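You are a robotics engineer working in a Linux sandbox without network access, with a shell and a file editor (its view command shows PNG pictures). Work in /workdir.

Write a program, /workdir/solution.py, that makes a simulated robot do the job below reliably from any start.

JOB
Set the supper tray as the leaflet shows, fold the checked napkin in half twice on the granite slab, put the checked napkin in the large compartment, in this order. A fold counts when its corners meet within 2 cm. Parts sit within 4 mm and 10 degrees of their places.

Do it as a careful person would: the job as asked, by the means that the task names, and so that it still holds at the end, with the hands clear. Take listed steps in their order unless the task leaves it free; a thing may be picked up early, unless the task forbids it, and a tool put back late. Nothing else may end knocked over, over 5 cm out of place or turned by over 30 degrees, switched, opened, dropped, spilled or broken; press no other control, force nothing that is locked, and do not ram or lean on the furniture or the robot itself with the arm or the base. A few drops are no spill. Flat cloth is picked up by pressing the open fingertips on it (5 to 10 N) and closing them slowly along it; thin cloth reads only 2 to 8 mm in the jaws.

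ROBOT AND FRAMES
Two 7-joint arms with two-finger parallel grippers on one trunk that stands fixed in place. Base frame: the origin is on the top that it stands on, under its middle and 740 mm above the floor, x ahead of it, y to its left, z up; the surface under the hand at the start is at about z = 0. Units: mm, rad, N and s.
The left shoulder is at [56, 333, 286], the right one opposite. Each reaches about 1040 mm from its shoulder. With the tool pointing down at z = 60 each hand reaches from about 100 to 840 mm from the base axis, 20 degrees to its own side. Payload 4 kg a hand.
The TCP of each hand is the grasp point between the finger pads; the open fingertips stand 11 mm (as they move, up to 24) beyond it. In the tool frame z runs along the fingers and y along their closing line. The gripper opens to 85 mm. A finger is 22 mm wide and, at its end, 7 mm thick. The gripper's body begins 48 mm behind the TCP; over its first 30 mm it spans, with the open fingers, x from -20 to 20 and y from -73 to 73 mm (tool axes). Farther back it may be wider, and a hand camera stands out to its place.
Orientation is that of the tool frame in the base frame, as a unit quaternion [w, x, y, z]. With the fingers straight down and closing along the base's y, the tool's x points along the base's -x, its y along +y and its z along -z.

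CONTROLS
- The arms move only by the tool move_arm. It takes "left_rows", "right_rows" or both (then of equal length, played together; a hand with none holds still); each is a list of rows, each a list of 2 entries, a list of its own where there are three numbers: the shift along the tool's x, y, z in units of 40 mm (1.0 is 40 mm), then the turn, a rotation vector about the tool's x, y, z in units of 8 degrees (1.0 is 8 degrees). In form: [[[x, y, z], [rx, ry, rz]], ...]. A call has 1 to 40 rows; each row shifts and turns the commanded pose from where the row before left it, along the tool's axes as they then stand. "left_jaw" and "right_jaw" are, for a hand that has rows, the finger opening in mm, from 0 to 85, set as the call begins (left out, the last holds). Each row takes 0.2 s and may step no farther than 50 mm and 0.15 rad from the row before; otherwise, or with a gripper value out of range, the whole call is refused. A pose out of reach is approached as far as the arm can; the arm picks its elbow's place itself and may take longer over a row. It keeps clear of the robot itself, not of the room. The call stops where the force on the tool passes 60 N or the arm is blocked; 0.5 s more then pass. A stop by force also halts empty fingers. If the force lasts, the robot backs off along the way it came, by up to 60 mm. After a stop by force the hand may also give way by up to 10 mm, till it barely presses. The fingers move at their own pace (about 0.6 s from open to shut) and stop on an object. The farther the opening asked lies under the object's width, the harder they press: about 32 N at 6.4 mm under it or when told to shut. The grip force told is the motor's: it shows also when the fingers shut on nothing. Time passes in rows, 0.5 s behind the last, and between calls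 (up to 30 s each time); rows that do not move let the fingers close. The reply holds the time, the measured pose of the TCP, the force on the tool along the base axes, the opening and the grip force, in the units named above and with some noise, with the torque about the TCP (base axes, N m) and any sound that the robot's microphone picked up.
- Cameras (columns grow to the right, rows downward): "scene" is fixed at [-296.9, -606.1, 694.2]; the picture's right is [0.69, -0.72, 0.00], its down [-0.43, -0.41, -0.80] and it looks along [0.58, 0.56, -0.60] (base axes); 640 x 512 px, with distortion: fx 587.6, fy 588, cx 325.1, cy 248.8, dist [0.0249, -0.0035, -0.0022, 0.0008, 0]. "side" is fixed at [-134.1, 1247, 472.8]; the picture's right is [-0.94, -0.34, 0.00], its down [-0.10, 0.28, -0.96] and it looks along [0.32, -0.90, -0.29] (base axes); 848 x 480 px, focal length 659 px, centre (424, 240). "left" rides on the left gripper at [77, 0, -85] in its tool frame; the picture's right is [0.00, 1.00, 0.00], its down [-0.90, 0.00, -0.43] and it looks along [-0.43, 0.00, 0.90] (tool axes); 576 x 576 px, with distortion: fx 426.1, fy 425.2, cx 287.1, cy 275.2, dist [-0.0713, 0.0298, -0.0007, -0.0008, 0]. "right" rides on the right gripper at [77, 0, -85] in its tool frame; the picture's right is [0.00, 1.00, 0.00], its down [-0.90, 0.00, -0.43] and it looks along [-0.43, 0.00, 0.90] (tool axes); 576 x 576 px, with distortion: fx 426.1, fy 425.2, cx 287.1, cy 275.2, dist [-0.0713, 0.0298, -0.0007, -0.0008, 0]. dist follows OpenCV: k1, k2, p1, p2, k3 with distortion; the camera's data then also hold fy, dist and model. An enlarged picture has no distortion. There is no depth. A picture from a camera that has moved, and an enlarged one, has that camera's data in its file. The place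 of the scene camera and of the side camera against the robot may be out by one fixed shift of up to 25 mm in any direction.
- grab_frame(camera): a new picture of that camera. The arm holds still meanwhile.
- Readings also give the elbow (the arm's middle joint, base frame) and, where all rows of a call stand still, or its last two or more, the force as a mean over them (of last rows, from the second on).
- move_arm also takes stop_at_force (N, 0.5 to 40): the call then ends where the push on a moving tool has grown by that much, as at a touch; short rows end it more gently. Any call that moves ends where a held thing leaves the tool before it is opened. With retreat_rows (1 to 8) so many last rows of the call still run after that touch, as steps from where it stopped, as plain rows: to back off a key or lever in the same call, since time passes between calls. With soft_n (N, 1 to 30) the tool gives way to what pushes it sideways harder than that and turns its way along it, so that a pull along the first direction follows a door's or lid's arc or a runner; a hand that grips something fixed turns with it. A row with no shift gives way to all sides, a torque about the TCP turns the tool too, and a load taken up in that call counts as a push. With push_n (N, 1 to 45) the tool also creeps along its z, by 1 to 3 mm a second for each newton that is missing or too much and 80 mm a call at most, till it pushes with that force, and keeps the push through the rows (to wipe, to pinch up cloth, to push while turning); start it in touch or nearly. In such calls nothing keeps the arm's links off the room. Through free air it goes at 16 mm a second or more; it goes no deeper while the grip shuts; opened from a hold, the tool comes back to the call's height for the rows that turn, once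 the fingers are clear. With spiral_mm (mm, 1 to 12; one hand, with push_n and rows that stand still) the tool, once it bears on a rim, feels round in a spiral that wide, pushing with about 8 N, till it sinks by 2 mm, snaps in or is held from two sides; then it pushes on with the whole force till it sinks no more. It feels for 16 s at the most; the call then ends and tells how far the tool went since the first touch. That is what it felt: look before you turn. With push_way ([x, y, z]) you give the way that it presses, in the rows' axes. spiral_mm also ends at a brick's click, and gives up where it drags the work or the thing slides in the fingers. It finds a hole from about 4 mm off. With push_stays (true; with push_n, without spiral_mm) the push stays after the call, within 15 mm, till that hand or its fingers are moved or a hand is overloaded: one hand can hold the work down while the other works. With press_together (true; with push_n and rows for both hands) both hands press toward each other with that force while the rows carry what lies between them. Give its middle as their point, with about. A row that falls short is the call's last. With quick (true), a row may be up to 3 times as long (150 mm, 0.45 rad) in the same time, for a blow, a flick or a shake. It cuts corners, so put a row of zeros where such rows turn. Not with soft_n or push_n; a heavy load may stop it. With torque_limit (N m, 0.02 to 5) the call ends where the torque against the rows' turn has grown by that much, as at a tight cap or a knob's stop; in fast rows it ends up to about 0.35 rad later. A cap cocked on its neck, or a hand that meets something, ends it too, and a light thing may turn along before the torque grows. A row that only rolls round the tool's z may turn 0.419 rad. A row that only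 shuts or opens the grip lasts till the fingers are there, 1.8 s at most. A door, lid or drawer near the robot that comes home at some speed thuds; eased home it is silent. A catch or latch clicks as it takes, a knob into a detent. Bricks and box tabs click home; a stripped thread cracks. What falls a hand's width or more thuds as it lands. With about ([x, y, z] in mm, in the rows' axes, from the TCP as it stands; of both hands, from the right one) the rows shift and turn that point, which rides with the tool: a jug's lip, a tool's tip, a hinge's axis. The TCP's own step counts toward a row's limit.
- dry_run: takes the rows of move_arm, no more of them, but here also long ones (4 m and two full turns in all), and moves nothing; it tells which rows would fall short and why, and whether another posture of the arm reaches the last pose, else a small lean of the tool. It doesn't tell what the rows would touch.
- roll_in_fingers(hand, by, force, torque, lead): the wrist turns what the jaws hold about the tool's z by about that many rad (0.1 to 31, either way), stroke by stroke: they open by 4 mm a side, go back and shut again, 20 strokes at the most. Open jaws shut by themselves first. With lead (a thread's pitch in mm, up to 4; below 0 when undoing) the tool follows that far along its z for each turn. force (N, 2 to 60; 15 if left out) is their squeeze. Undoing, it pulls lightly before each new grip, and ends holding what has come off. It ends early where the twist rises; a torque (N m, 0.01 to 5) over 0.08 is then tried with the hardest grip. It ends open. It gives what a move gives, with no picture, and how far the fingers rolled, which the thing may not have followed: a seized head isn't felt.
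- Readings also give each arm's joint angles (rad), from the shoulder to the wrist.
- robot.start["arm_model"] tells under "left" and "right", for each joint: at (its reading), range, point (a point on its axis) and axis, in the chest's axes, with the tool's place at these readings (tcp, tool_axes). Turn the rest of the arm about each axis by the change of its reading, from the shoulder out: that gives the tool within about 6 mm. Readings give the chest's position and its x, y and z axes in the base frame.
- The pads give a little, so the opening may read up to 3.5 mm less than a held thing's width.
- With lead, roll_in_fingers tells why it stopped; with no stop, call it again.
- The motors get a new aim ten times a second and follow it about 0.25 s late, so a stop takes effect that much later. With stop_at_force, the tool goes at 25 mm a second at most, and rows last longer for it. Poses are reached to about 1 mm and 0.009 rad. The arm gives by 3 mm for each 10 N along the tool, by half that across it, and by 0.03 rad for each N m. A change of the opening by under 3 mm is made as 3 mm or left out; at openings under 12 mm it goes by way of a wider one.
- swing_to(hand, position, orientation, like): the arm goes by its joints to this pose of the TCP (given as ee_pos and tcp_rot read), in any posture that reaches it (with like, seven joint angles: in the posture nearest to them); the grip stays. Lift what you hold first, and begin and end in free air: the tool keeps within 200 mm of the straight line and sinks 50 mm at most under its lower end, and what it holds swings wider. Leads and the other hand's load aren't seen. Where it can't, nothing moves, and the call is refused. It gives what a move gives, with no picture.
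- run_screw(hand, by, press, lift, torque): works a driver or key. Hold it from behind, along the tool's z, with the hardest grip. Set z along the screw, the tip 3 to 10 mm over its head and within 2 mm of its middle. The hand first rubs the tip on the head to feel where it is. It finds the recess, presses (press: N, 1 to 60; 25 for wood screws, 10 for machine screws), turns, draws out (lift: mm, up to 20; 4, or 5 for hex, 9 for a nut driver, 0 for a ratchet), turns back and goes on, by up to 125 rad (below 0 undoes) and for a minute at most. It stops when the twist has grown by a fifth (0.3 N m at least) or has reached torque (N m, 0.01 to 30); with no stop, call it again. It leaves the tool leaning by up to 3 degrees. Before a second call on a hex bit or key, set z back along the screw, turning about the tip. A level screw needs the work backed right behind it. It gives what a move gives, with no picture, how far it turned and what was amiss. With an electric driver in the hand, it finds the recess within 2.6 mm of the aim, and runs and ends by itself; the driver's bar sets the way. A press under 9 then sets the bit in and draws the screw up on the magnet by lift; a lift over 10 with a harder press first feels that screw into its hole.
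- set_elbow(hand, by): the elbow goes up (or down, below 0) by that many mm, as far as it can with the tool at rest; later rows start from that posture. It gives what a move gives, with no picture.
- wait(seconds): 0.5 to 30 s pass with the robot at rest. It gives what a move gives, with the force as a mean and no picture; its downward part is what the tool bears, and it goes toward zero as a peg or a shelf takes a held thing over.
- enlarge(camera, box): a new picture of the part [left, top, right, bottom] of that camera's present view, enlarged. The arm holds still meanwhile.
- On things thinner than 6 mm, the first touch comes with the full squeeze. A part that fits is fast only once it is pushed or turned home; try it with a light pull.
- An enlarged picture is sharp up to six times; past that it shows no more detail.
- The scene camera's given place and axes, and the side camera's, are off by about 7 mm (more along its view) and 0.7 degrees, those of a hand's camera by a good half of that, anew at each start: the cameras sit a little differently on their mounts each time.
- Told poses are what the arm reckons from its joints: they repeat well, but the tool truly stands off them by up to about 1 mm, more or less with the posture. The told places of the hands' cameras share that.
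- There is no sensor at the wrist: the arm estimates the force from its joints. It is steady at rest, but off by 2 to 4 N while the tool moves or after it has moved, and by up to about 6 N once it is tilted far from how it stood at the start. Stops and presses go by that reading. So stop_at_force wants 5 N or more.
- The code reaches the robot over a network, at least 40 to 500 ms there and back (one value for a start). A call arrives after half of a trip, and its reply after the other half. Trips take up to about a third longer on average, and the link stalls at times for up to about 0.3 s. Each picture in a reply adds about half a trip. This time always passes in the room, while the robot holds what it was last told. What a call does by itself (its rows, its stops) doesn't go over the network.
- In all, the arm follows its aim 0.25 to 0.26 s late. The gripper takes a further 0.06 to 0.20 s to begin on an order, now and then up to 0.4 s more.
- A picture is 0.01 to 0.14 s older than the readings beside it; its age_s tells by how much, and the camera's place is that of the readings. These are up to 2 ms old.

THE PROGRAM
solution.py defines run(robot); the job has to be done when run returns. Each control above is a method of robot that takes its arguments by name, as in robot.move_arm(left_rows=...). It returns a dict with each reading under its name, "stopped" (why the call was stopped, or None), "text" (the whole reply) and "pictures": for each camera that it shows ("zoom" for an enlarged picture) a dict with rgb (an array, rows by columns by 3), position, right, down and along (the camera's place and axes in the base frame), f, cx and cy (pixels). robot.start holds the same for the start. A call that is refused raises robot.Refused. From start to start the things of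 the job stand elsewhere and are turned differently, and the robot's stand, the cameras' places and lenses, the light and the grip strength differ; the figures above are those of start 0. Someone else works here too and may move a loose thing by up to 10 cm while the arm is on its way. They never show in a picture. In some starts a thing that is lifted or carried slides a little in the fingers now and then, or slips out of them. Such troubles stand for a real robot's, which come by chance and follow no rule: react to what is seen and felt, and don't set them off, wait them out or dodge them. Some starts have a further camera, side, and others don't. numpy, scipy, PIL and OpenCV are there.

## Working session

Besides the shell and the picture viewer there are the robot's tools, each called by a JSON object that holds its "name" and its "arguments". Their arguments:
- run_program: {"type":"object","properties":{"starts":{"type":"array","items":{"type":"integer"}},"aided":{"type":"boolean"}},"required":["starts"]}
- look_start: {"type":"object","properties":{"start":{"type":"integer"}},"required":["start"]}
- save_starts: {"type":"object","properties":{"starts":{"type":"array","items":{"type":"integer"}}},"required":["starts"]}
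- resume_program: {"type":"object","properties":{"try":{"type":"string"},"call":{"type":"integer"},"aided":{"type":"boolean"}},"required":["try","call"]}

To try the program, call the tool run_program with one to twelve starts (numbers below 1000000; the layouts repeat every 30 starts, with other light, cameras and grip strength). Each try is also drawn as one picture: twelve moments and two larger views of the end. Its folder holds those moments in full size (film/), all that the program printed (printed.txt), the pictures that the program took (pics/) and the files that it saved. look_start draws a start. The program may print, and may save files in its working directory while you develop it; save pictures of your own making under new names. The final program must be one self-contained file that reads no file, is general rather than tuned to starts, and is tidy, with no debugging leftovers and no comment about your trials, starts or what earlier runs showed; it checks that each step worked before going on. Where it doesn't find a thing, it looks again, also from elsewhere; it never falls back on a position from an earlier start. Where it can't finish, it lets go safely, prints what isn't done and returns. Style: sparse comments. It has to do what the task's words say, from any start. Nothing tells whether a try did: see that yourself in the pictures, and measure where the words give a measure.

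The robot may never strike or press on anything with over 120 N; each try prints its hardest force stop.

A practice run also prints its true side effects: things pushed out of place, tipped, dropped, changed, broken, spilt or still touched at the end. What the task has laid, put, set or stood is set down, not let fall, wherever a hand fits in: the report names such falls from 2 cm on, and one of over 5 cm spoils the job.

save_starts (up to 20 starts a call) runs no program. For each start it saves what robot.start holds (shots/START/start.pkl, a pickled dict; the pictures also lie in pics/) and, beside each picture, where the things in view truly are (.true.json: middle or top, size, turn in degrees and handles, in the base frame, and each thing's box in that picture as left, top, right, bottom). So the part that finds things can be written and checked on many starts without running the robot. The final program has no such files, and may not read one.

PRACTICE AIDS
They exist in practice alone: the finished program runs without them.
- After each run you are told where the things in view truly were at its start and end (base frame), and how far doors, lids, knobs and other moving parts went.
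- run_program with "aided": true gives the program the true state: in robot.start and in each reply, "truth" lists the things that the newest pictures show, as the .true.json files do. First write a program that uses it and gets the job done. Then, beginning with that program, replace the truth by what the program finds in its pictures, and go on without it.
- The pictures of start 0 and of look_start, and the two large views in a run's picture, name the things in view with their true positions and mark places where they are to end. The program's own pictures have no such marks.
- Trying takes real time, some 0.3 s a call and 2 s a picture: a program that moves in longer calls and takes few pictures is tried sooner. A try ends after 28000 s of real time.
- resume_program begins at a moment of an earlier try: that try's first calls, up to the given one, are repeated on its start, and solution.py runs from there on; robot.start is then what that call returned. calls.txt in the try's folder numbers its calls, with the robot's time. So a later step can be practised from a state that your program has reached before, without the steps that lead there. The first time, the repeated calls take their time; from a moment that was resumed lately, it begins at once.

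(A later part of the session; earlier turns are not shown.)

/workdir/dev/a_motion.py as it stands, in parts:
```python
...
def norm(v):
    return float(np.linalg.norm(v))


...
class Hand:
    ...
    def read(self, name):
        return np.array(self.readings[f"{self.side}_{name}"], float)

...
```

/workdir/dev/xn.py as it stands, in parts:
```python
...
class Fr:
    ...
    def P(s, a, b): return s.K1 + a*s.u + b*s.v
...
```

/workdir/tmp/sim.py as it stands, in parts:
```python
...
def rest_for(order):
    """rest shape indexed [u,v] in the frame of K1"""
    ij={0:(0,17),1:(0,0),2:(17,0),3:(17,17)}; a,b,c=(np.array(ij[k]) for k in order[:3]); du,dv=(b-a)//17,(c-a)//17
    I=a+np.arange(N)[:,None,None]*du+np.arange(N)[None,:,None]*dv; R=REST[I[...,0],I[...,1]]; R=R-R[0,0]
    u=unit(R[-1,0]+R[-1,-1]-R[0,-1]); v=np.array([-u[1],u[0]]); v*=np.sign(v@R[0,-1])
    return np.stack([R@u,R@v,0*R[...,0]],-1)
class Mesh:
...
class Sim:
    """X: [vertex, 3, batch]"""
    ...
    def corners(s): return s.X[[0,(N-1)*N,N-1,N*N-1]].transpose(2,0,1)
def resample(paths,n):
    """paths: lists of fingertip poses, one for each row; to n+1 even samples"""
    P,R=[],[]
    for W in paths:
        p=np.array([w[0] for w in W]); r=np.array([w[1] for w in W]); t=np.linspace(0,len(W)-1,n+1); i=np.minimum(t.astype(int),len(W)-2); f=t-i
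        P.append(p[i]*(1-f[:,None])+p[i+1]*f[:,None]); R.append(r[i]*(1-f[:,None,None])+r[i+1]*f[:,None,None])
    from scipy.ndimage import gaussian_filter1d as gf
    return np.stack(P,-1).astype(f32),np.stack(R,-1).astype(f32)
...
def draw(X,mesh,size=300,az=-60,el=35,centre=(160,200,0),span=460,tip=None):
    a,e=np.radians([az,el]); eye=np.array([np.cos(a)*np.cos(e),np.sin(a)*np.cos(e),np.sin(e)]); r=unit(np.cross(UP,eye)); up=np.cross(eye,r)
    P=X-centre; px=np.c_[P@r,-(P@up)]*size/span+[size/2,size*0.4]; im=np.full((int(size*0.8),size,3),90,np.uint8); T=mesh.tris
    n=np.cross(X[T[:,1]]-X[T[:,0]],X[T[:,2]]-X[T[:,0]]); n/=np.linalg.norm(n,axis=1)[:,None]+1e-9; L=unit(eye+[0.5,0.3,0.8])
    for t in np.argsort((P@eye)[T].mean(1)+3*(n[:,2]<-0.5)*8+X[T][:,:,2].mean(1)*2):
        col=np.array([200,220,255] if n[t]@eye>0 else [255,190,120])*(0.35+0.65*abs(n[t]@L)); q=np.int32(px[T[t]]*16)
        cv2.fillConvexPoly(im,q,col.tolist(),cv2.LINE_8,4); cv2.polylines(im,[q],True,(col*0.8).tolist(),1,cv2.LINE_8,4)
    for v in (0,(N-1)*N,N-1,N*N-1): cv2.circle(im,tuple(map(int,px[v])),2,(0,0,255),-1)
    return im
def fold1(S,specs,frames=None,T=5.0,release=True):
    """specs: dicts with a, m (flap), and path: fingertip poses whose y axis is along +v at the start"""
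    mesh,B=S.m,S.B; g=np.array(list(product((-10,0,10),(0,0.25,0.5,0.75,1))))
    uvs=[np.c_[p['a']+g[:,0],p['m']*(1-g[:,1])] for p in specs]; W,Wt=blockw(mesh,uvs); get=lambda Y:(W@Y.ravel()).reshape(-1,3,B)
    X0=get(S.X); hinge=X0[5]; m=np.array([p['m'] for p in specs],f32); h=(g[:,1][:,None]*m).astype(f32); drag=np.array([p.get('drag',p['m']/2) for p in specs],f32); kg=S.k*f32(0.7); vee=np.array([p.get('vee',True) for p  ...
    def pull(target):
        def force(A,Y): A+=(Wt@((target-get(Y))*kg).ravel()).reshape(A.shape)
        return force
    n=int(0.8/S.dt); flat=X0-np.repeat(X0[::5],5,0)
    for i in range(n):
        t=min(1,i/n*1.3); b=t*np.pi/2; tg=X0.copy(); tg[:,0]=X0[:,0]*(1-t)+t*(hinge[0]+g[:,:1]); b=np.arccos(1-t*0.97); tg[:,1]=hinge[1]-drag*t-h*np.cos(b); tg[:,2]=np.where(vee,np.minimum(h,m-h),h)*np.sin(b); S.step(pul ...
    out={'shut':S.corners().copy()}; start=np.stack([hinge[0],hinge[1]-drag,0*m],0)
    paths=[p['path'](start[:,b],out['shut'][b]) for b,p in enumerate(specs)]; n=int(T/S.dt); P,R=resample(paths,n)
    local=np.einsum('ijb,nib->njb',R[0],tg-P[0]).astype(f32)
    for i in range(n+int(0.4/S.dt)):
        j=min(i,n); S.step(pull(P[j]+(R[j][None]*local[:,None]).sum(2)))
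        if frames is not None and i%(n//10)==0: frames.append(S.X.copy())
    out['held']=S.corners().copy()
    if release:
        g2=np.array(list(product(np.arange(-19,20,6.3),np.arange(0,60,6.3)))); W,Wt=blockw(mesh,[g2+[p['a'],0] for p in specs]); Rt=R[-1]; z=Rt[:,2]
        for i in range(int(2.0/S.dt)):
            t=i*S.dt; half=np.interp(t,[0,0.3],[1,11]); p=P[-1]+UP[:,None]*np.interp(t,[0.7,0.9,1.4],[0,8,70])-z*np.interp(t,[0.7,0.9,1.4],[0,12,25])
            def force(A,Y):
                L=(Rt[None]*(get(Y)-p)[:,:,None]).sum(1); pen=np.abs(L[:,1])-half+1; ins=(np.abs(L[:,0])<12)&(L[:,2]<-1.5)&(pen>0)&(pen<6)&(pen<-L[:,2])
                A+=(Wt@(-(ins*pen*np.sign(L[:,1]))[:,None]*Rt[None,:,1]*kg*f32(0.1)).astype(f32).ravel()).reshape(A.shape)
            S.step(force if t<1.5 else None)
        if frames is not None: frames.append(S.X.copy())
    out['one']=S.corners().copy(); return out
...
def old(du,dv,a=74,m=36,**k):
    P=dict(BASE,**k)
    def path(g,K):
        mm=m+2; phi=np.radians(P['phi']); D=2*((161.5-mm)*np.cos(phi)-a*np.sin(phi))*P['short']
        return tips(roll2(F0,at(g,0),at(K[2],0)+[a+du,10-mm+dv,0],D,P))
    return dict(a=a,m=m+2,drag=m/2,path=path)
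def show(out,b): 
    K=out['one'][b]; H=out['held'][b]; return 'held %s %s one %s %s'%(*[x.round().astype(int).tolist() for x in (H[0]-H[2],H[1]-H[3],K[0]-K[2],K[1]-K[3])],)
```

View /workdir/tmp/m1.png

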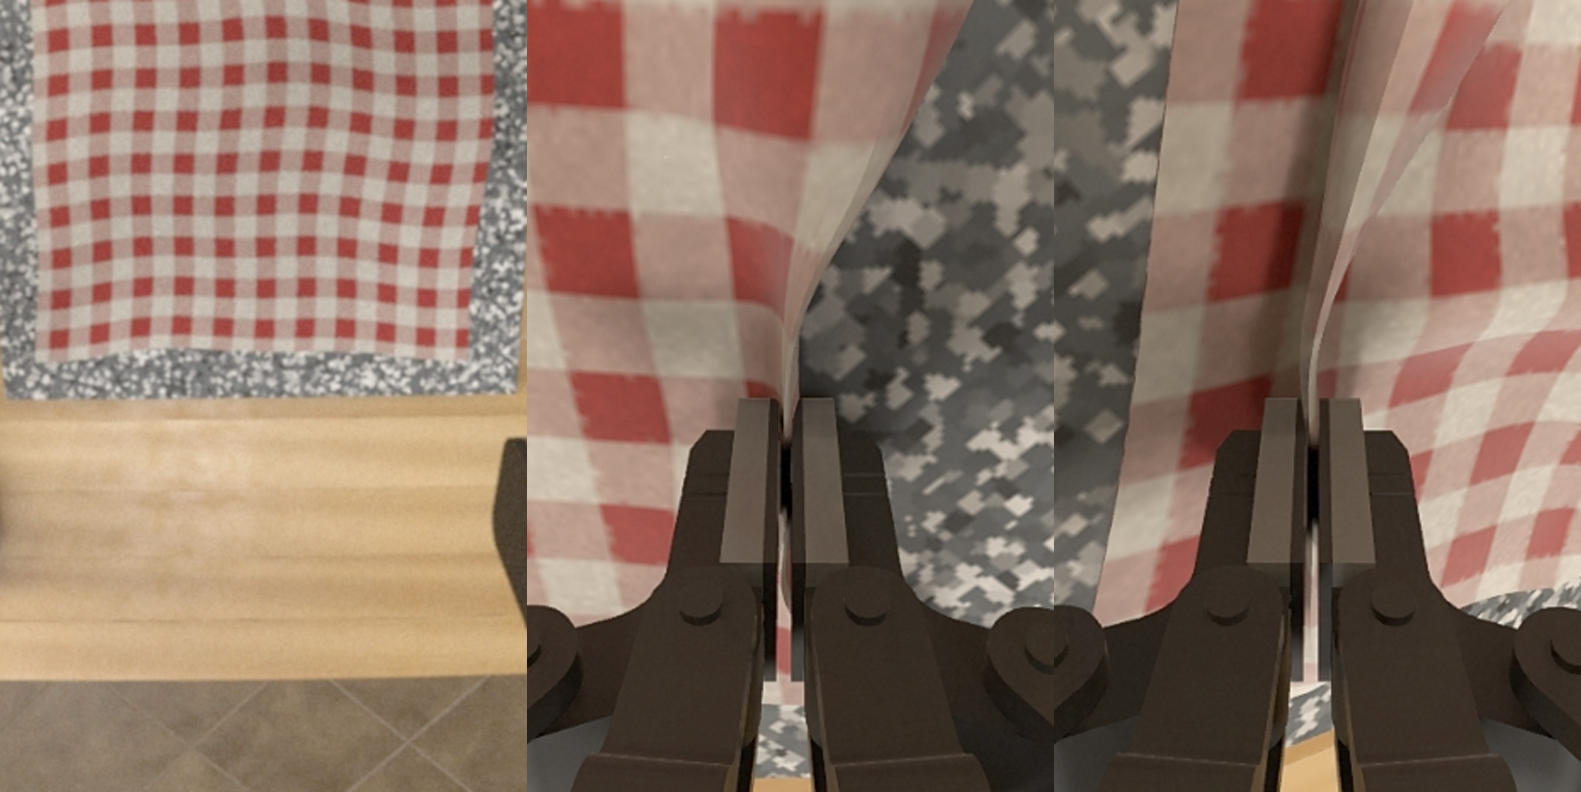

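```bash
cd /workdir; python - <<'E'
s=open('tmp/sim.py').read()
s=s.replace("def resample(paths,n):","""from scipy.spatial import cKDTree
class Contact:
    def __init__(s,S,thick=2.0,mu=None,every=0.012):
        s.S,s.thick,s.n,s.every=S,thick,0,max(1,int(every/S.dt)); s.mu=S.mu if mu is None else np.broadcast_to(np.asarray(mu,f32),(S.B,)); T=S.m.tris
        ij=np.stack(np.divmod(np.arange(N*N),N),1); s.far=np.abs(ij[:,None,None]-ij[T][None]).max(-1).min(-1)>=1; s.far&=np.linalg.norm(ij[:,None]-ij[T].mean(1)[None],axis=-1)>1.3
        s.side=np.zeros((S.B,N*N,len(T)),np.int8); s.old=None; S.extra=s.force
    def detect(s):
        S=s.S; T=S.m.tris; B=S.B; X=S.X.transpose(2,0,1); P=X[:,T]; c=P.mean(2); off=np.arange(B)[:,None,None]*np.array([0,0,1000.])
        m=cKDTree((X+off).reshape(-1,3),balanced_tree=False).sparse_distance_matrix(cKDTree((c+off).reshape(-1,3),balanced_tree=False),15.5,output_type='ndarray')
        b,v=np.divmod(m['i'],N*N); t=m['j']%len(T); k=s.far[v,t]; b,v,t=b[k],v[k],t[k]
        p=P[b,t]; e1,e2,r=p[:,1]-p[:,0],p[:,2]-p[:,0],X[b,v]-p[:,0]; n=np.cross(e1,e2); a2=(n*n).sum(1)
        w1=(np.cross(r,e2)*n).sum(1)/a2; w2=(np.cross(e1,r)*n).sum(1)/a2; w=np.c_[1-w1-w2,w1,w2]; n/=np.sqrt(a2)[:,None]; d=(r*n).sum(1)
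        k=(w.min(1)>-0.1)&(np.abs(d)<7); b,v,t,w,n,d=b[k],v[k],t[k],w[k],n[k],d[k]; sg=s.side[b,v,t]; sg=np.where((sg==0)|(d*sg<-3),np.sign(d),sg).astype(np.int8)
        if s.old is not None: s.side[s.old]=0
        s.old=(b,v,t); s.side[s.old]=sg; s.nrm=(n*sg[:,None]).T.astype(f32).copy(); K=len(b); s.K=K
        if not K: return
        cols=(np.c_[v,T[t]][None]*3+np.arange(3)[:,None,None])*B+b[None,:,None]; vals=np.tile(np.c_[np.ones(K),-w],(3,1))
        s.C=sp.csr_matrix((vals.ravel().astype(f32),cols.ravel(),np.arange(0,12*K+1,4)),shape=(3*K,N*N*3*B)); s.Ct=s.C.T; s.kc=S.k[b]*f32(0.25); s.m=s.mu[b]
    def force(s,A,Y):
        if s.n%s.every==0: s.detect()
        s.n+=1
        if not s.K: return
        n=s.nrm; r=(s.C@Y.ravel()).reshape(3,-1); v=(s.C@s.S.V.ravel()).reshape(3,-1); vn=(v*n).sum(0); pen=s.thick-(r*n).sum(0)
        fn=np.maximum(np.minimum(pen,0.4)*s.kc-vn*(pen>0)*f32(0.1/s.S.dt),0)*(pen>0); v-=vn*n; vt=np.sqrt((v*v).sum(0))+1e-6
        A+=(s.Ct@(fn*n-v*np.minimum(s.m*fn/vt,f32(0.15/s.S.dt))).ravel()).reshape(A.shape)
def resample(paths,n):""")
s=s.replace("    out={'shut':","    if contact: Contact(S)\n    out={'shut':").replace("T=5.0,release=True","T=4.0,release=True,contact=True")
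s=s.replace("for t in np.argsort((P@eye)[T].mean(1)+3*(n[:,2]<-0.5)*8+X[T][:,:,2].mean(1)*2):","for t in np.argsort((P@eye)[T].mean(1)+np.minimum(X[T][:,:,2].mean(1),6)*6):")
open('tmp/sim.py','w').write(s)
E
cat > tmp/s1.py <<'E'
exec(open('/workdir/tmp/sim.py').read())
import sys
k=float(sys.argv[1]); mesh=Mesh(rest_for([3,0,2,1]),-1); combos=list(product((14,18,22,27),(0.6,1.0),(-15,-2)))
t=time.time(); S=Sim(mesh,len(combos),c=[c[0] for c in combos],k=k,mu=[c[1] for c in combos]); fr=[]
out=fold1(S,[old(0,-8,last=c[2]) for c in combos],fr)
for b,c in enumerate(combos): print(k,c,show(out,b),'top',int(S.X[:,2,b].max()))
print(time.time()-t)
cv2.imwrite('/workdir/tmp/s%d.png'%(k>3e6),np.vstack([np.hstack([draw(fr[i][:,:,b],mesh) for i in(2,4,6,8,10,11)]) for b in(2,6,10,14)]))
E
export OMP_NUM_THREADS=1; (python tmp/s1.py 2e6 > tmp/r1.txt & python tmp/s1.py 5e6 > tmp/r2.txt; wait); cat tmp/r1.txt tmp/r2.txt | sed 's/, /,/g'
```

```text
2000000.0 (14,0.6,-15) held [9,-62,8] [-5,-9,4] one [7,-54,4] [-1,-12,4] top 19
2000000.0 (14,0.6,-2) held [8,-58,13] [-1,-16,8] one [9,-56,8] [1,-18,8] top 20
2000000.0 (14,1.0,-15) held [18,-37,20] [-2,-44,6] one [10,-50,4] [0,-51,11] top 20
2000000.0 (14,1.0,-2) held [10,-51,9] [1,-53,4] one [17,-41,4] [7,-55,4] top 22
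2000000.0 (18,0.6,-15) held [1,-43,11] [-5,-9,4] one [-1,-39,4] [-2,-12,4] top 20
2000000.0 (18,0.6,-2) held [1,-39,11] [-1,-17,4] one [0,-39,4] [0,-19,4] top 21
2000000.0 (18,1.0,-15) held [1,-46,6] [-4,-10,4] one [0,-36,4] [-1,-13,4] top 19
2000000.0 (18,1.0,-2) held [0,-38,12] [1,-52,2] one [2,-34,4] [2,-18,7] top 19
2000000.0 (22,0.6,-15) held [1,-42,8] [-3,-11,4] one [0,-35,4] [0,-14,4] top 21
2000000.0 (22,0.6,-2) held [1,-40,12] [0,-18,4] one [1,-37,4] [1,-19,4] top 21
2000000.0 (22,1.0,-15) held [1,-46,6] [-3,-11,4] one [1,-36,4] [1,-16,4] top 21
2000000.0 (22,1.0,-2) held [0,-38,12] [-1,-14,4] one [2,-35,4] [2,-19,4] top 21
2000000.0 (27,0.6,-15) held [1,-41,8] [-11,27,10] one [14,-37,29] [-5,18,0] top 29
2000000.0 (27,0.6,-2) held [2,-40,11] [-5,14,20] one [12,-40,29] [-6,18,0] top 28
2000000.0 (27,1.0,-15) held [1,-41,8] [-12,27,11] one [15,-33,30] [-4,19,0] top 30
2000000.0 (27,1.0,-2) held [0,-39,12] [-7,14,25] one [-1,0,2] [-2,19,0] top 25
17.736637830734253
5000000.0 (14,0.6,-15) held [8,-61,13] [-2,-24,8] one [8,-48,5] [2,-20,7] top 62
5000000.0 (14,0.6,-2) held [5,-70,18] [-1,-33,8] one [-2,-87,9] [-5,-40,8] top 61
5000000.0 (14,1.0,-15) held [2,-54,15] [-55,35,11] one [-4,-59,18] [-63,23,19] top 34
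5000000.0 (14,1.0,-2) held [0,-44,18] [-1,-14,2] one [-4,-58,3] [-9,-13,2] top 19
5000000.0 (18,0.6,-15) held [8,-60,20] [-3,-11,4] one [13,-59,26] [4,-19,4] top 51
5000000.0 (18,0.6,-2) held [3,-45,19] [-1,-18,4] one [3,-59,6] [-3,-19,4] top 51
5000000.0 (18,1.0,-15) held [2,-51,12] [-16,30,27] one [-7,-57,5] [-14,-6,7] top 23
5000000.0 (18,1.0,-2) held [1,-40,13] [2,-53,20] one [26,-2,4] [-2,20,0] top 23
5000000.0 (22,0.6,-15) held [3,-53,10] [-5,-4,3] one [2,-29,4] [0,-10,4] top 20
5000000.0 (22,0.6,-2) held [1,-44,15] [-2,-11,3] one [-2,4,2] [-3,23,0] top 23
5000000.0 (22,1.0,-15) held [5,-62,15] [-8,-36,2] one [-2,-38,4] [-4,-39,7] top 21
5000000.0 (22,1.0,-2) held [0,-39,12] [-3,-46,2] one [2,-35,4] [0,-52,2] top 23
5000000.0 (27,0.6,-15) held [3,-59,12] [-10,22,23] one [-3,2,2] [-4,25,0] top 25
5000000.0 (27,0.6,-2) held [1,-49,16] [-6,9,29] one [0,2,2] [-1,19,0] top 28
5000000.0 (27,1.0,-15) held [3,-57,12] [-12,28,17] one [-3,1,2] [-5,24,0] top 24
5000000.0 (27,1.0,-2) held [3,-52,19] [-5,6,29] one [-1,3,2] [-2,20,0] top 26
22.902864933013916
```

```bash
cd /workdir; ls; ls dev tmp; wc -l dev/*.py; cat tmp/sim.py
```

```text
dev
old
pics
runs
shots
solution.py
start0
tmp
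dev:
a_motion.py
b_view.py
c_cloth.py
d_parts.py
e_setting.py
f_table.py
h_run.py
kin_test.py
x1.py
x10.py
x11.py
x12.py
x13.py
x14.py
x15.py
x16.py
x17.py
x18.py
x19.py
x2.py
x20.py
x21.py
x22.py
x3.py
x4.py
x5.py
x6.py
x7.py
x8.py
x9.py
xl.py
xlib.py
xm.py
xn.py
xp.py
y0.py
y1.py

tmp:
an19.py
b_new.py
build.sh
build2.sh
build3.sh
crop.py
log.txt
m1.png
m2.png
m3.png
mc.py
mc2.py
mk.sh
mk2.sh
mk_start3960
mk_start3961
mk_start3962
mk_start3963
mk_start3967
mk_start3973
mk_start3983
mk_start4323
mk_start4413
mk_start4443
mk_start4473
mk_start4503
mk_start4533
mk_start4563
mk_start4593
mk_start4623
mk_start4683
mk_start4713
mk_start4743
mk_start4773
mk_start4803
mk_start4833
mk_start4863
mk_start4893
mk_start4923
mk_start4953
mk_start4983
mk_start5013
mk_start5040
mk_start5070
mk_start5100
mk_start5130
mk_start5160
mk_start5191
mk_start5223
mk_start5253
mk_start5283
mk_start5311
mk_start5343
mk_start5371
mk_start5400
mk_start5401
mk_start5403
mk_start5404
mk_start5406
mk_start5407
mk_start5410
mk_start5411
mk_start5413
mk_start5414
mk_start5421
mk_start5423
mock.py
mont.py
mounts.pkl
r1.txt
r2.txt
reach.py
reach2.py
res.sh
rest.npy
restW.npy
runm.py
s0.png
s1.png
s1.py
s2.sh
s3.sh
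s4.sh
sim.py
sl.py
sum.sh
t.py
t1.py
t10.py
t11.py
t12.py
t13.py
t14.py
t15.py
t16.py
t17.py
t18.py
t19.py
t2.py
t20.py
t21.py
t22.py
t23.py
t24.py
t25.py
t26.py
t27.py
t28.py
t29.py
t3.py
t30.py
t31.py
t32.py
t4.py
t5.py
t6.py
t7.py
t8.py
t9.py
tab.py
trays.pkl
vl.py
vl2.py
   429 dev/a_motion.py
   233 dev/b_view.py
    66 dev/c_cloth.py
   235 dev/d_parts.py
   108 dev/e_setting.py
   242 dev/f_table.py
    15 dev/h_run.py
    39 dev/kin_test.py
    38 dev/x1.py
    69 dev/x10.py
    54 dev/x11.py
    57 dev/x12.py
    54 dev/x13.py
    44 dev/x14.py
    60 dev/x15.py
    66 dev/x16.py
    70 dev/x17.py
    66 dev/x18.py
    64 dev/x19.py
    23 dev/x2.py
     5 dev/x20.py
    51 dev/x21.py
     5 dev/x22.py
    15 dev/x3.py
    15 dev/x4.py
    20 dev/x5.py
    26 dev/x6.py
    31 dev/x7.py
    37 dev/x8.py
    30 dev/x9.py
   192 dev/xl.py
    91 dev/xlib.py
    49 dev/xm.py
   130 dev/xn.py
    49 dev/xp.py
    82 dev/y0.py
    15 dev/y1.py
  2875 total
import numpy as np, cv2, time, scipy.sparse as sp
from itertools import product, combinations
from scipy.spatial.transform import Rotation
_s=open('/workdir/dev/a_motion.py').read(); exec(_s[:_s.index('class Room')])
_s=open('/workdir/dev/xn.py').read(); exec(_s[_s.index('class Fr'):_s.index('def rollpath')]); exec(_s[_s.index('def roll2'):_s.index('def pinch2')])
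np.set_printoptions(precision=1, suppress=True, linewidth=200)
N=18; CELL=323.3/17; f32=np.float32
REST=np.load('/workdir/tmp/rest.npy')   # [i: near->far, j: right->left]
def rest_for(order):
    """rest shape indexed [u,v] in the frame of K1"""
    ij={0:(0,17),1:(0,0),2:(17,0),3:(17,17)}; a,b,c=(np.array(ij[k]) for k in order[:3]); du,dv=(b-a)//17,(c-a)//17
    I=a+np.arange(N)[:,None,None]*du+np.arange(N)[None,:,None]*dv; R=REST[I[...,0],I[...,1]]; R=R-R[0,0]
    u=unit(R[-1,0]+R[-1,-1]-R[0,-1]); v=np.array([-u[1],u[0]]); v*=np.sign(v@R[0,-1])
    return np.stack([R@u,R@v,0*R[...,0]],-1)
class Mesh:
    def __init__(s,R,diag):
        s.R=R.reshape(-1,3); idx=np.arange(N*N).reshape(N,N); a,b,c,d=idx[:-1,:-1].ravel(),idx[1:,:-1].ravel(),idx[1:,1:].ravel(),idx[:-1,1:].ravel()
        s.diag=diag; s.tris=np.vstack([np.c_[a,b,c],np.c_[a,c,d]] if diag>0 else [np.c_[a,b,d],np.c_[b,c,d]]); E={}
        for t in s.tris:
            for k in range(3): E.setdefault(tuple(sorted((t[k],t[(k+1)%3]))),[]).append(t[(k+2)%3])
        e=np.array(list(E)); n=len(e); s.e=e
        s.D=sp.csr_matrix((np.r_[np.ones(n),-np.ones(n)],(np.r_[np.arange(n),np.arange(n)],np.r_[e[:,0],e[:,1]])),shape=(n,N*N),dtype=f32); s.Dt=s.D.T.tocsr()
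        s.L=np.linalg.norm(s.D@s.R,axis=1).astype(f32); Q=sp.lil_matrix((N*N,N*N)); P=s.R
        cot=lambda o,p,q:(P[p]-P[o])@(P[q]-P[o])/norm(np.cross(P[p]-P[o],P[q]-P[o]))
        for (i,j),o in E.items():
            if len(o)==2:
                k,l=o; a01,a02,a03,a04=cot(i,j,k),cot(i,l,j),cot(j,k,i),cot(j,i,l); c=np.array([a03+a04,a01+a02,-(a01+a03),-(a02+a04)])
                A=(norm(np.cross(P[j]-P[i],P[k]-P[i]))+norm(np.cross(P[j]-P[i],P[l]-P[i])))/2; v=[i,j,k,l]; Q[np.ix_(v,v)]+=np.outer(c,c)/A
        s.Q=(Q.tocsr()*9810/CELL**2).astype(f32)   # times c^3 gives acceleration
    def weights(s,uv):
        g=np.clip(np.asarray(uv,float)/CELL,0,N-1-1e-6); i=g.astype(int); x,y=(g-i).T; base=i[:,0]*N+i[:,1]
        if s.diag>0: m=np.minimum(x,y); w=np.c_[1-x-y+m,x-m,y-m,m]
        else: m=np.maximum(x+y-1,0); w=np.c_[1-x-y+m,x-m,y-m,m]
        return sp.csr_matrix((w.ravel(),(np.repeat(np.arange(len(g)),4),(base[:,None]+[0,N,1,N+1]).ravel())),shape=(len(g),N*N),dtype=f32)
class Sim:
    """X: [vertex, 3, batch]"""
    def __init__(s,mesh,B,c=12,k=1e5,mu=1.0,drag=2.0,dt=None):
        s.m,s.B=mesh,B; s.X=np.repeat(mesh.R[...,None],B,2).astype(f32); s.V=0*s.X; b=lambda x:np.broadcast_to(np.asarray(x,f32),(B,))
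        s.c3,s.k,s.mu,s.drag=b(c)**3,b(k),b(mu),drag; s.dt=dt or 0.42/np.sqrt(np.max(s.k)); s.extra=None
    def mul(s,A,X): return (A@X.reshape(len(X),-1)).reshape(-1,3,s.B)
    def step(s,force=None):
        m,dt=s.m,f32(s.dt); Y=s.X+s.V*(dt*f32(0.6)); d=s.mul(m.D,Y); l=np.sqrt(d[:,0]**2+d[:,1]**2+d[:,2]**2); d*=((m.L[:,None]/l-1)*s.k)[:,None]
        A=s.mul(m.Dt,d); A-=s.mul(m.Q,s.X+s.V*f32(0.004))*s.c3; A[:,2]-=9810
        if force: force(A,Y)
        if s.extra: s.extra(A,Y)
        V=s.V; V*=f32(1-s.drag*dt); V+=A*dt; j=np.maximum(-s.X[:,2]/dt-V[:,2],0); V[:,2]+=j
        V[:,:2]*=np.maximum(1-s.mu*j/(np.sqrt(V[:,0]**2+V[:,1]**2)+1e-6),0)[:,None]; s.X+=V*dt
    def corners(s): return s.X[[0,(N-1)*N,N-1,N*N-1]].transpose(2,0,1)
from scipy.spatial import cKDTree
class Contact:
    def __init__(s,S,thick=2.0,mu=None,every=0.012):
        s.S,s.thick,s.n,s.every=S,thick,0,max(1,int(every/S.dt)); s.mu=S.mu if mu is None else np.broadcast_to(np.asarray(mu,f32),(S.B,)); T=S.m.tris
        ij=np.stack(np.divmod(np.arange(N*N),N),1); s.far=np.abs(ij[:,None,None]-ij[T][None]).max(-1).min(-1)>=1; s.far&=np.linalg.norm(ij[:,None]-ij[T].mean(1)[None],axis=-1)>1.3
        s.side=np.zeros((S.B,N*N,len(T)),np.int8); s.old=None; S.extra=s.force
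    def detect(s):
        S=s.S; T=S.m.tris; B=S.B; X=S.X.transpose(2,0,1); P=X[:,T]; c=P.mean(2); off=np.arange(B)[:,None,None]*np.array([0,0,1000.])
        m=cKDTree((X+off).reshape(-1,3),balanced_tree=False).sparse_distance_matrix(cKDTree((c+off).reshape(-1,3),balanced_tree=False),15.5,output_type='ndarray')
        b,v=np.divmod(m['i'],N*N); t=m['j']%len(T); k=s.far[v,t]; b,v,t=b[k],v[k],t[k]
        p=P[b,t]; e1,e2,r=p[:,1]-p[:,0],p[:,2]-p[:,0],X[b,v]-p[:,0]; n=np.cross(e1,e2); a2=(n*n).sum(1)
        w1=(np.cross(r,e2)*n).sum(1)/a2; w2=(np.cross(e1,r)*n).sum(1)/a2; w=np.c_[1-w1-w2,w1,w2]; n/=np.sqrt(a2)[:,None]; d=(r*n).sum(1)
        k=(w.min(1)>-0.1)&(np.abs(d)<7); b,v,t,w,n,d=b[k],v[k],t[k],w[k],n[k],d[k]; sg=s.side[b,v,t]; sg=np.where((sg==0)|(d*sg<-3),np.sign(d),sg).astype(np.int8)
        if s.old is not None: s.side[s.old]=0
        s.old=(b,v,t); s.side[s.old]=sg; s.nrm=(n*sg[:,None]).T.astype(f32).copy(); K=len(b); s.K=K
        if not K: return
        cols=(np.c_[v,T[t]][None]*3+np.arange(3)[:,None,None])*B+b[None,:,None]; vals=np.tile(np.c_[np.ones(K),-w],(3,1))
        s.C=sp.csr_matrix((vals.ravel().astype(f32),cols.ravel(),np.arange(0,12*K+1,4)),shape=(3*K,N*N*3*B)); s.Ct=s.C.T; s.kc=S.k[b]*f32(0.25); s.m=s.mu[b]
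    def force(s,A,Y):
        if s.n%s.every==0: s.detect()
        s.n+=1
        if not s.K: return
        n=s.nrm; r=(s.C@Y.ravel()).reshape(3,-1); v=(s.C@s.S.V.ravel()).reshape(3,-1); vn=(v*n).sum(0); pen=s.thick-(r*n).sum(0)
        fn=np.maximum(np.minimum(pen,0.4)*s.kc-vn*(pen>0)*f32(0.1/s.S.dt),0)*(pen>0); v-=vn*n; vt=np.sqrt((v*v).sum(0))+1e-6
        A+=(s.Ct@(fn*n-v*np.minimum(s.m*fn/vt,f32(0.15/s.S.dt))).ravel()).reshape(A.shape)
def resample(paths,n):
    """paths: lists of fingertip poses, one for each row; to n+1 even samples"""
    P,R=[],[]
    for W in paths:
        p=np.array([w[0] for w in W]); r=np.array([w[1] for w in W]); t=np.linspace(0,len(W)-1,n+1); i=np.minimum(t.astype(int),len(W)-2); f=t-i
        P.append(p[i]*(1-f[:,None])+p[i+1]*f[:,None]); R.append(r[i]*(1-f[:,None,None])+r[i+1]*f[:,None,None])
    from scipy.ndimage import gaussian_filter1d as gf
    return np.stack(P,-1).astype(f32),np.stack(R,-1).astype(f32)
def blockw(mesh,uvs):
    """one sparse matrix acting on X[vertex*3*batch]"""
    B=len(uvs); out=None; rows=[];cols=[];vals=[]
    for b,uv in enumerate(uvs):
        W=mesh.weights(uv).tocoo()
        for c in range(3): rows.append((W.row*3+c)*B+b); cols.append((W.col*3+c)*B+b); vals.append(W.data)
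    W=sp.csr_matrix((np.concatenate(vals),(np.concatenate(rows),np.concatenate(cols))),shape=(len(uvs[0])*3*B,N*N*3*B),dtype=f32); return W,W.T.tocsr()
def draw(X,mesh,size=300,az=-60,el=35,centre=(160,200,0),span=460,tip=None):
    a,e=np.radians([az,el]); eye=np.array([np.cos(a)*np.cos(e),np.sin(a)*np.cos(e),np.sin(e)]); r=unit(np.cross(UP,eye)); up=np.cross(eye,r)
    P=X-centre; px=np.c_[P@r,-(P@up)]*size/span+[size/2,size*0.4]; im=np.full((int(size*0.8),size,3),90,np.uint8); T=mesh.tris
    n=np.cross(X[T[:,1]]-X[T[:,0]],X[T[:,2]]-X[T[:,0]]); n/=np.linalg.norm(n,axis=1)[:,None]+1e-9; L=unit(eye+[0.5,0.3,0.8])
    for t in np.argsort((P@eye)[T].mean(1)+np.minimum(X[T][:,:,2].mean(1),6)*6):
        col=np.array([200,220,255] if n[t]@eye>0 else [255,190,120])*(0.35+0.65*abs(n[t]@L)); q=np.int32(px[T[t]]*16)
        cv2.fillConvexPoly(im,q,col.tolist(),cv2.LINE_8,4); cv2.polylines(im,[q],True,(col*0.8).tolist(),1,cv2.LINE_8,4)
    for v in (0,(N-1)*N,N-1,N*N-1): cv2.circle(im,tuple(map(int,px[v])),2,(0,0,255),-1)
    return im
def fold1(S,specs,frames=None,T=4.0,release=True,contact=True):
    """specs: dicts with a, m (flap), and path: fingertip poses whose y axis is along +v at the start"""
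    mesh,B=S.m,S.B; g=np.array(list(product((-10,0,10),(0,0.25,0.5,0.75,1))))
    uvs=[np.c_[p['a']+g[:,0],p['m']*(1-g[:,1])] for p in specs]; W,Wt=blockw(mesh,uvs); get=lambda Y:(W@Y.ravel()).reshape(-1,3,B)
    X0=get(S.X); hinge=X0[5]; m=np.array([p['m'] for p in specs],f32); h=(g[:,1][:,None]*m).astype(f32); drag=np.array([p.get('drag',p['m']/2) for p in specs],f32); kg=S.k*f32(0.7); vee=np.array([p.get('vee',True) for p in specs])
    def pull(target):
        def force(A,Y): A+=(Wt@((target-get(Y))*kg).ravel()).reshape(A.shape)
        return force
    n=int(0.8/S.dt); flat=X0-np.repeat(X0[::5],5,0)
    for i in range(n):
        t=min(1,i/n*1.3); b=t*np.pi/2; tg=X0.copy(); tg[:,0]=X0[:,0]*(1-t)+t*(hinge[0]+g[:,:1]); b=np.arccos(1-t*0.97); tg[:,1]=hinge[1]-drag*t-h*np.cos(b); tg[:,2]=np.where(vee,np.minimum(h,m-h),h)*np.sin(b); S.step(pull(tg))
    if contact: Contact(S)
    out={'shut':S.corners().copy()}; start=np.stack([hinge[0],hinge[1]-drag,0*m],0)
    paths=[p['path'](start[:,b],out['shut'][b]) for b,p in enumerate(specs)]; n=int(T/S.dt); P,R=resample(paths,n)
    local=np.einsum('ijb,nib->njb',R[0],tg-P[0]).astype(f32)
    for i in range(n+int(0.4/S.dt)):
        j=min(i,n); S.step(pull(P[j]+(R[j][None]*local[:,None]).sum(2)))
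        if frames is not None and i%(n//10)==0: frames.append(S.X.copy())
    out['held']=S.corners().copy()
    if release:
        g2=np.array(list(product(np.arange(-19,20,6.3),np.arange(0,60,6.3)))); W,Wt=blockw(mesh,[g2+[p['a'],0] for p in specs]); Rt=R[-1]; z=Rt[:,2]
        for i in range(int(2.0/S.dt)):
            t=i*S.dt; half=np.interp(t,[0,0.3],[1,11]); p=P[-1]+UP[:,None]*np.interp(t,[0.7,0.9,1.4],[0,8,70])-z*np.interp(t,[0.7,0.9,1.4],[0,12,25])
            def force(A,Y):
                L=(Rt[None]*(get(Y)-p)[:,:,None]).sum(1); pen=np.abs(L[:,1])-half+1; ins=(np.abs(L[:,0])<12)&(L[:,2]<-1.5)&(pen>0)&(pen<6)&(pen<-L[:,2])
                A+=(Wt@(-(ins*pen*np.sign(L[:,1]))[:,None]*Rt[None,:,1]*kg*f32(0.1)).astype(f32).ravel()).reshape(A.shape)
            S.step(force if t<1.5 else None)
        if frames is not None: frames.append(S.X.copy())
    out['one']=S.corners().copy(); return out
BASE = dict(phi=24, short=.96, rise=45, h=20, k=2, last=-15, tilt=38, bulge=0, ymid=0, roll=0, step=25, hd0=0)
F0=Fr(np.zeros(3),np.array([1.,0,0]),np.array([0,1.,0]),range(4))
def tips(pts,step=25):
    W=track5(pts,-90,0); W=[W[0]]+subdivide(W[0],W[1:],step); return [(p+TIP*r[:,2],r) for p,r in W]
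def old(du,dv,a=74,m=36,**k):
    P=dict(BASE,**k)
    def path(g,K):
        mm=m+2; phi=np.radians(P['phi']); D=2*((161.5-mm)*np.cos(phi)-a*np.sin(phi))*P['short']
        return tips(roll2(F0,at(g,0),at(K[2],0)+[a+du,10-mm+dv,0],D,P))
    return dict(a=a,m=m+2,drag=m/2,path=path)
def show(out,b): 
    K=out['one'][b]; H=out['held'][b]; return 'held %s %s one %s %s'%(*[x.round().astype(int).tolist() for x in (H[0]-H[2],H[1]-H[3],K[0]-K[2],K[1]-K[3])],)
```

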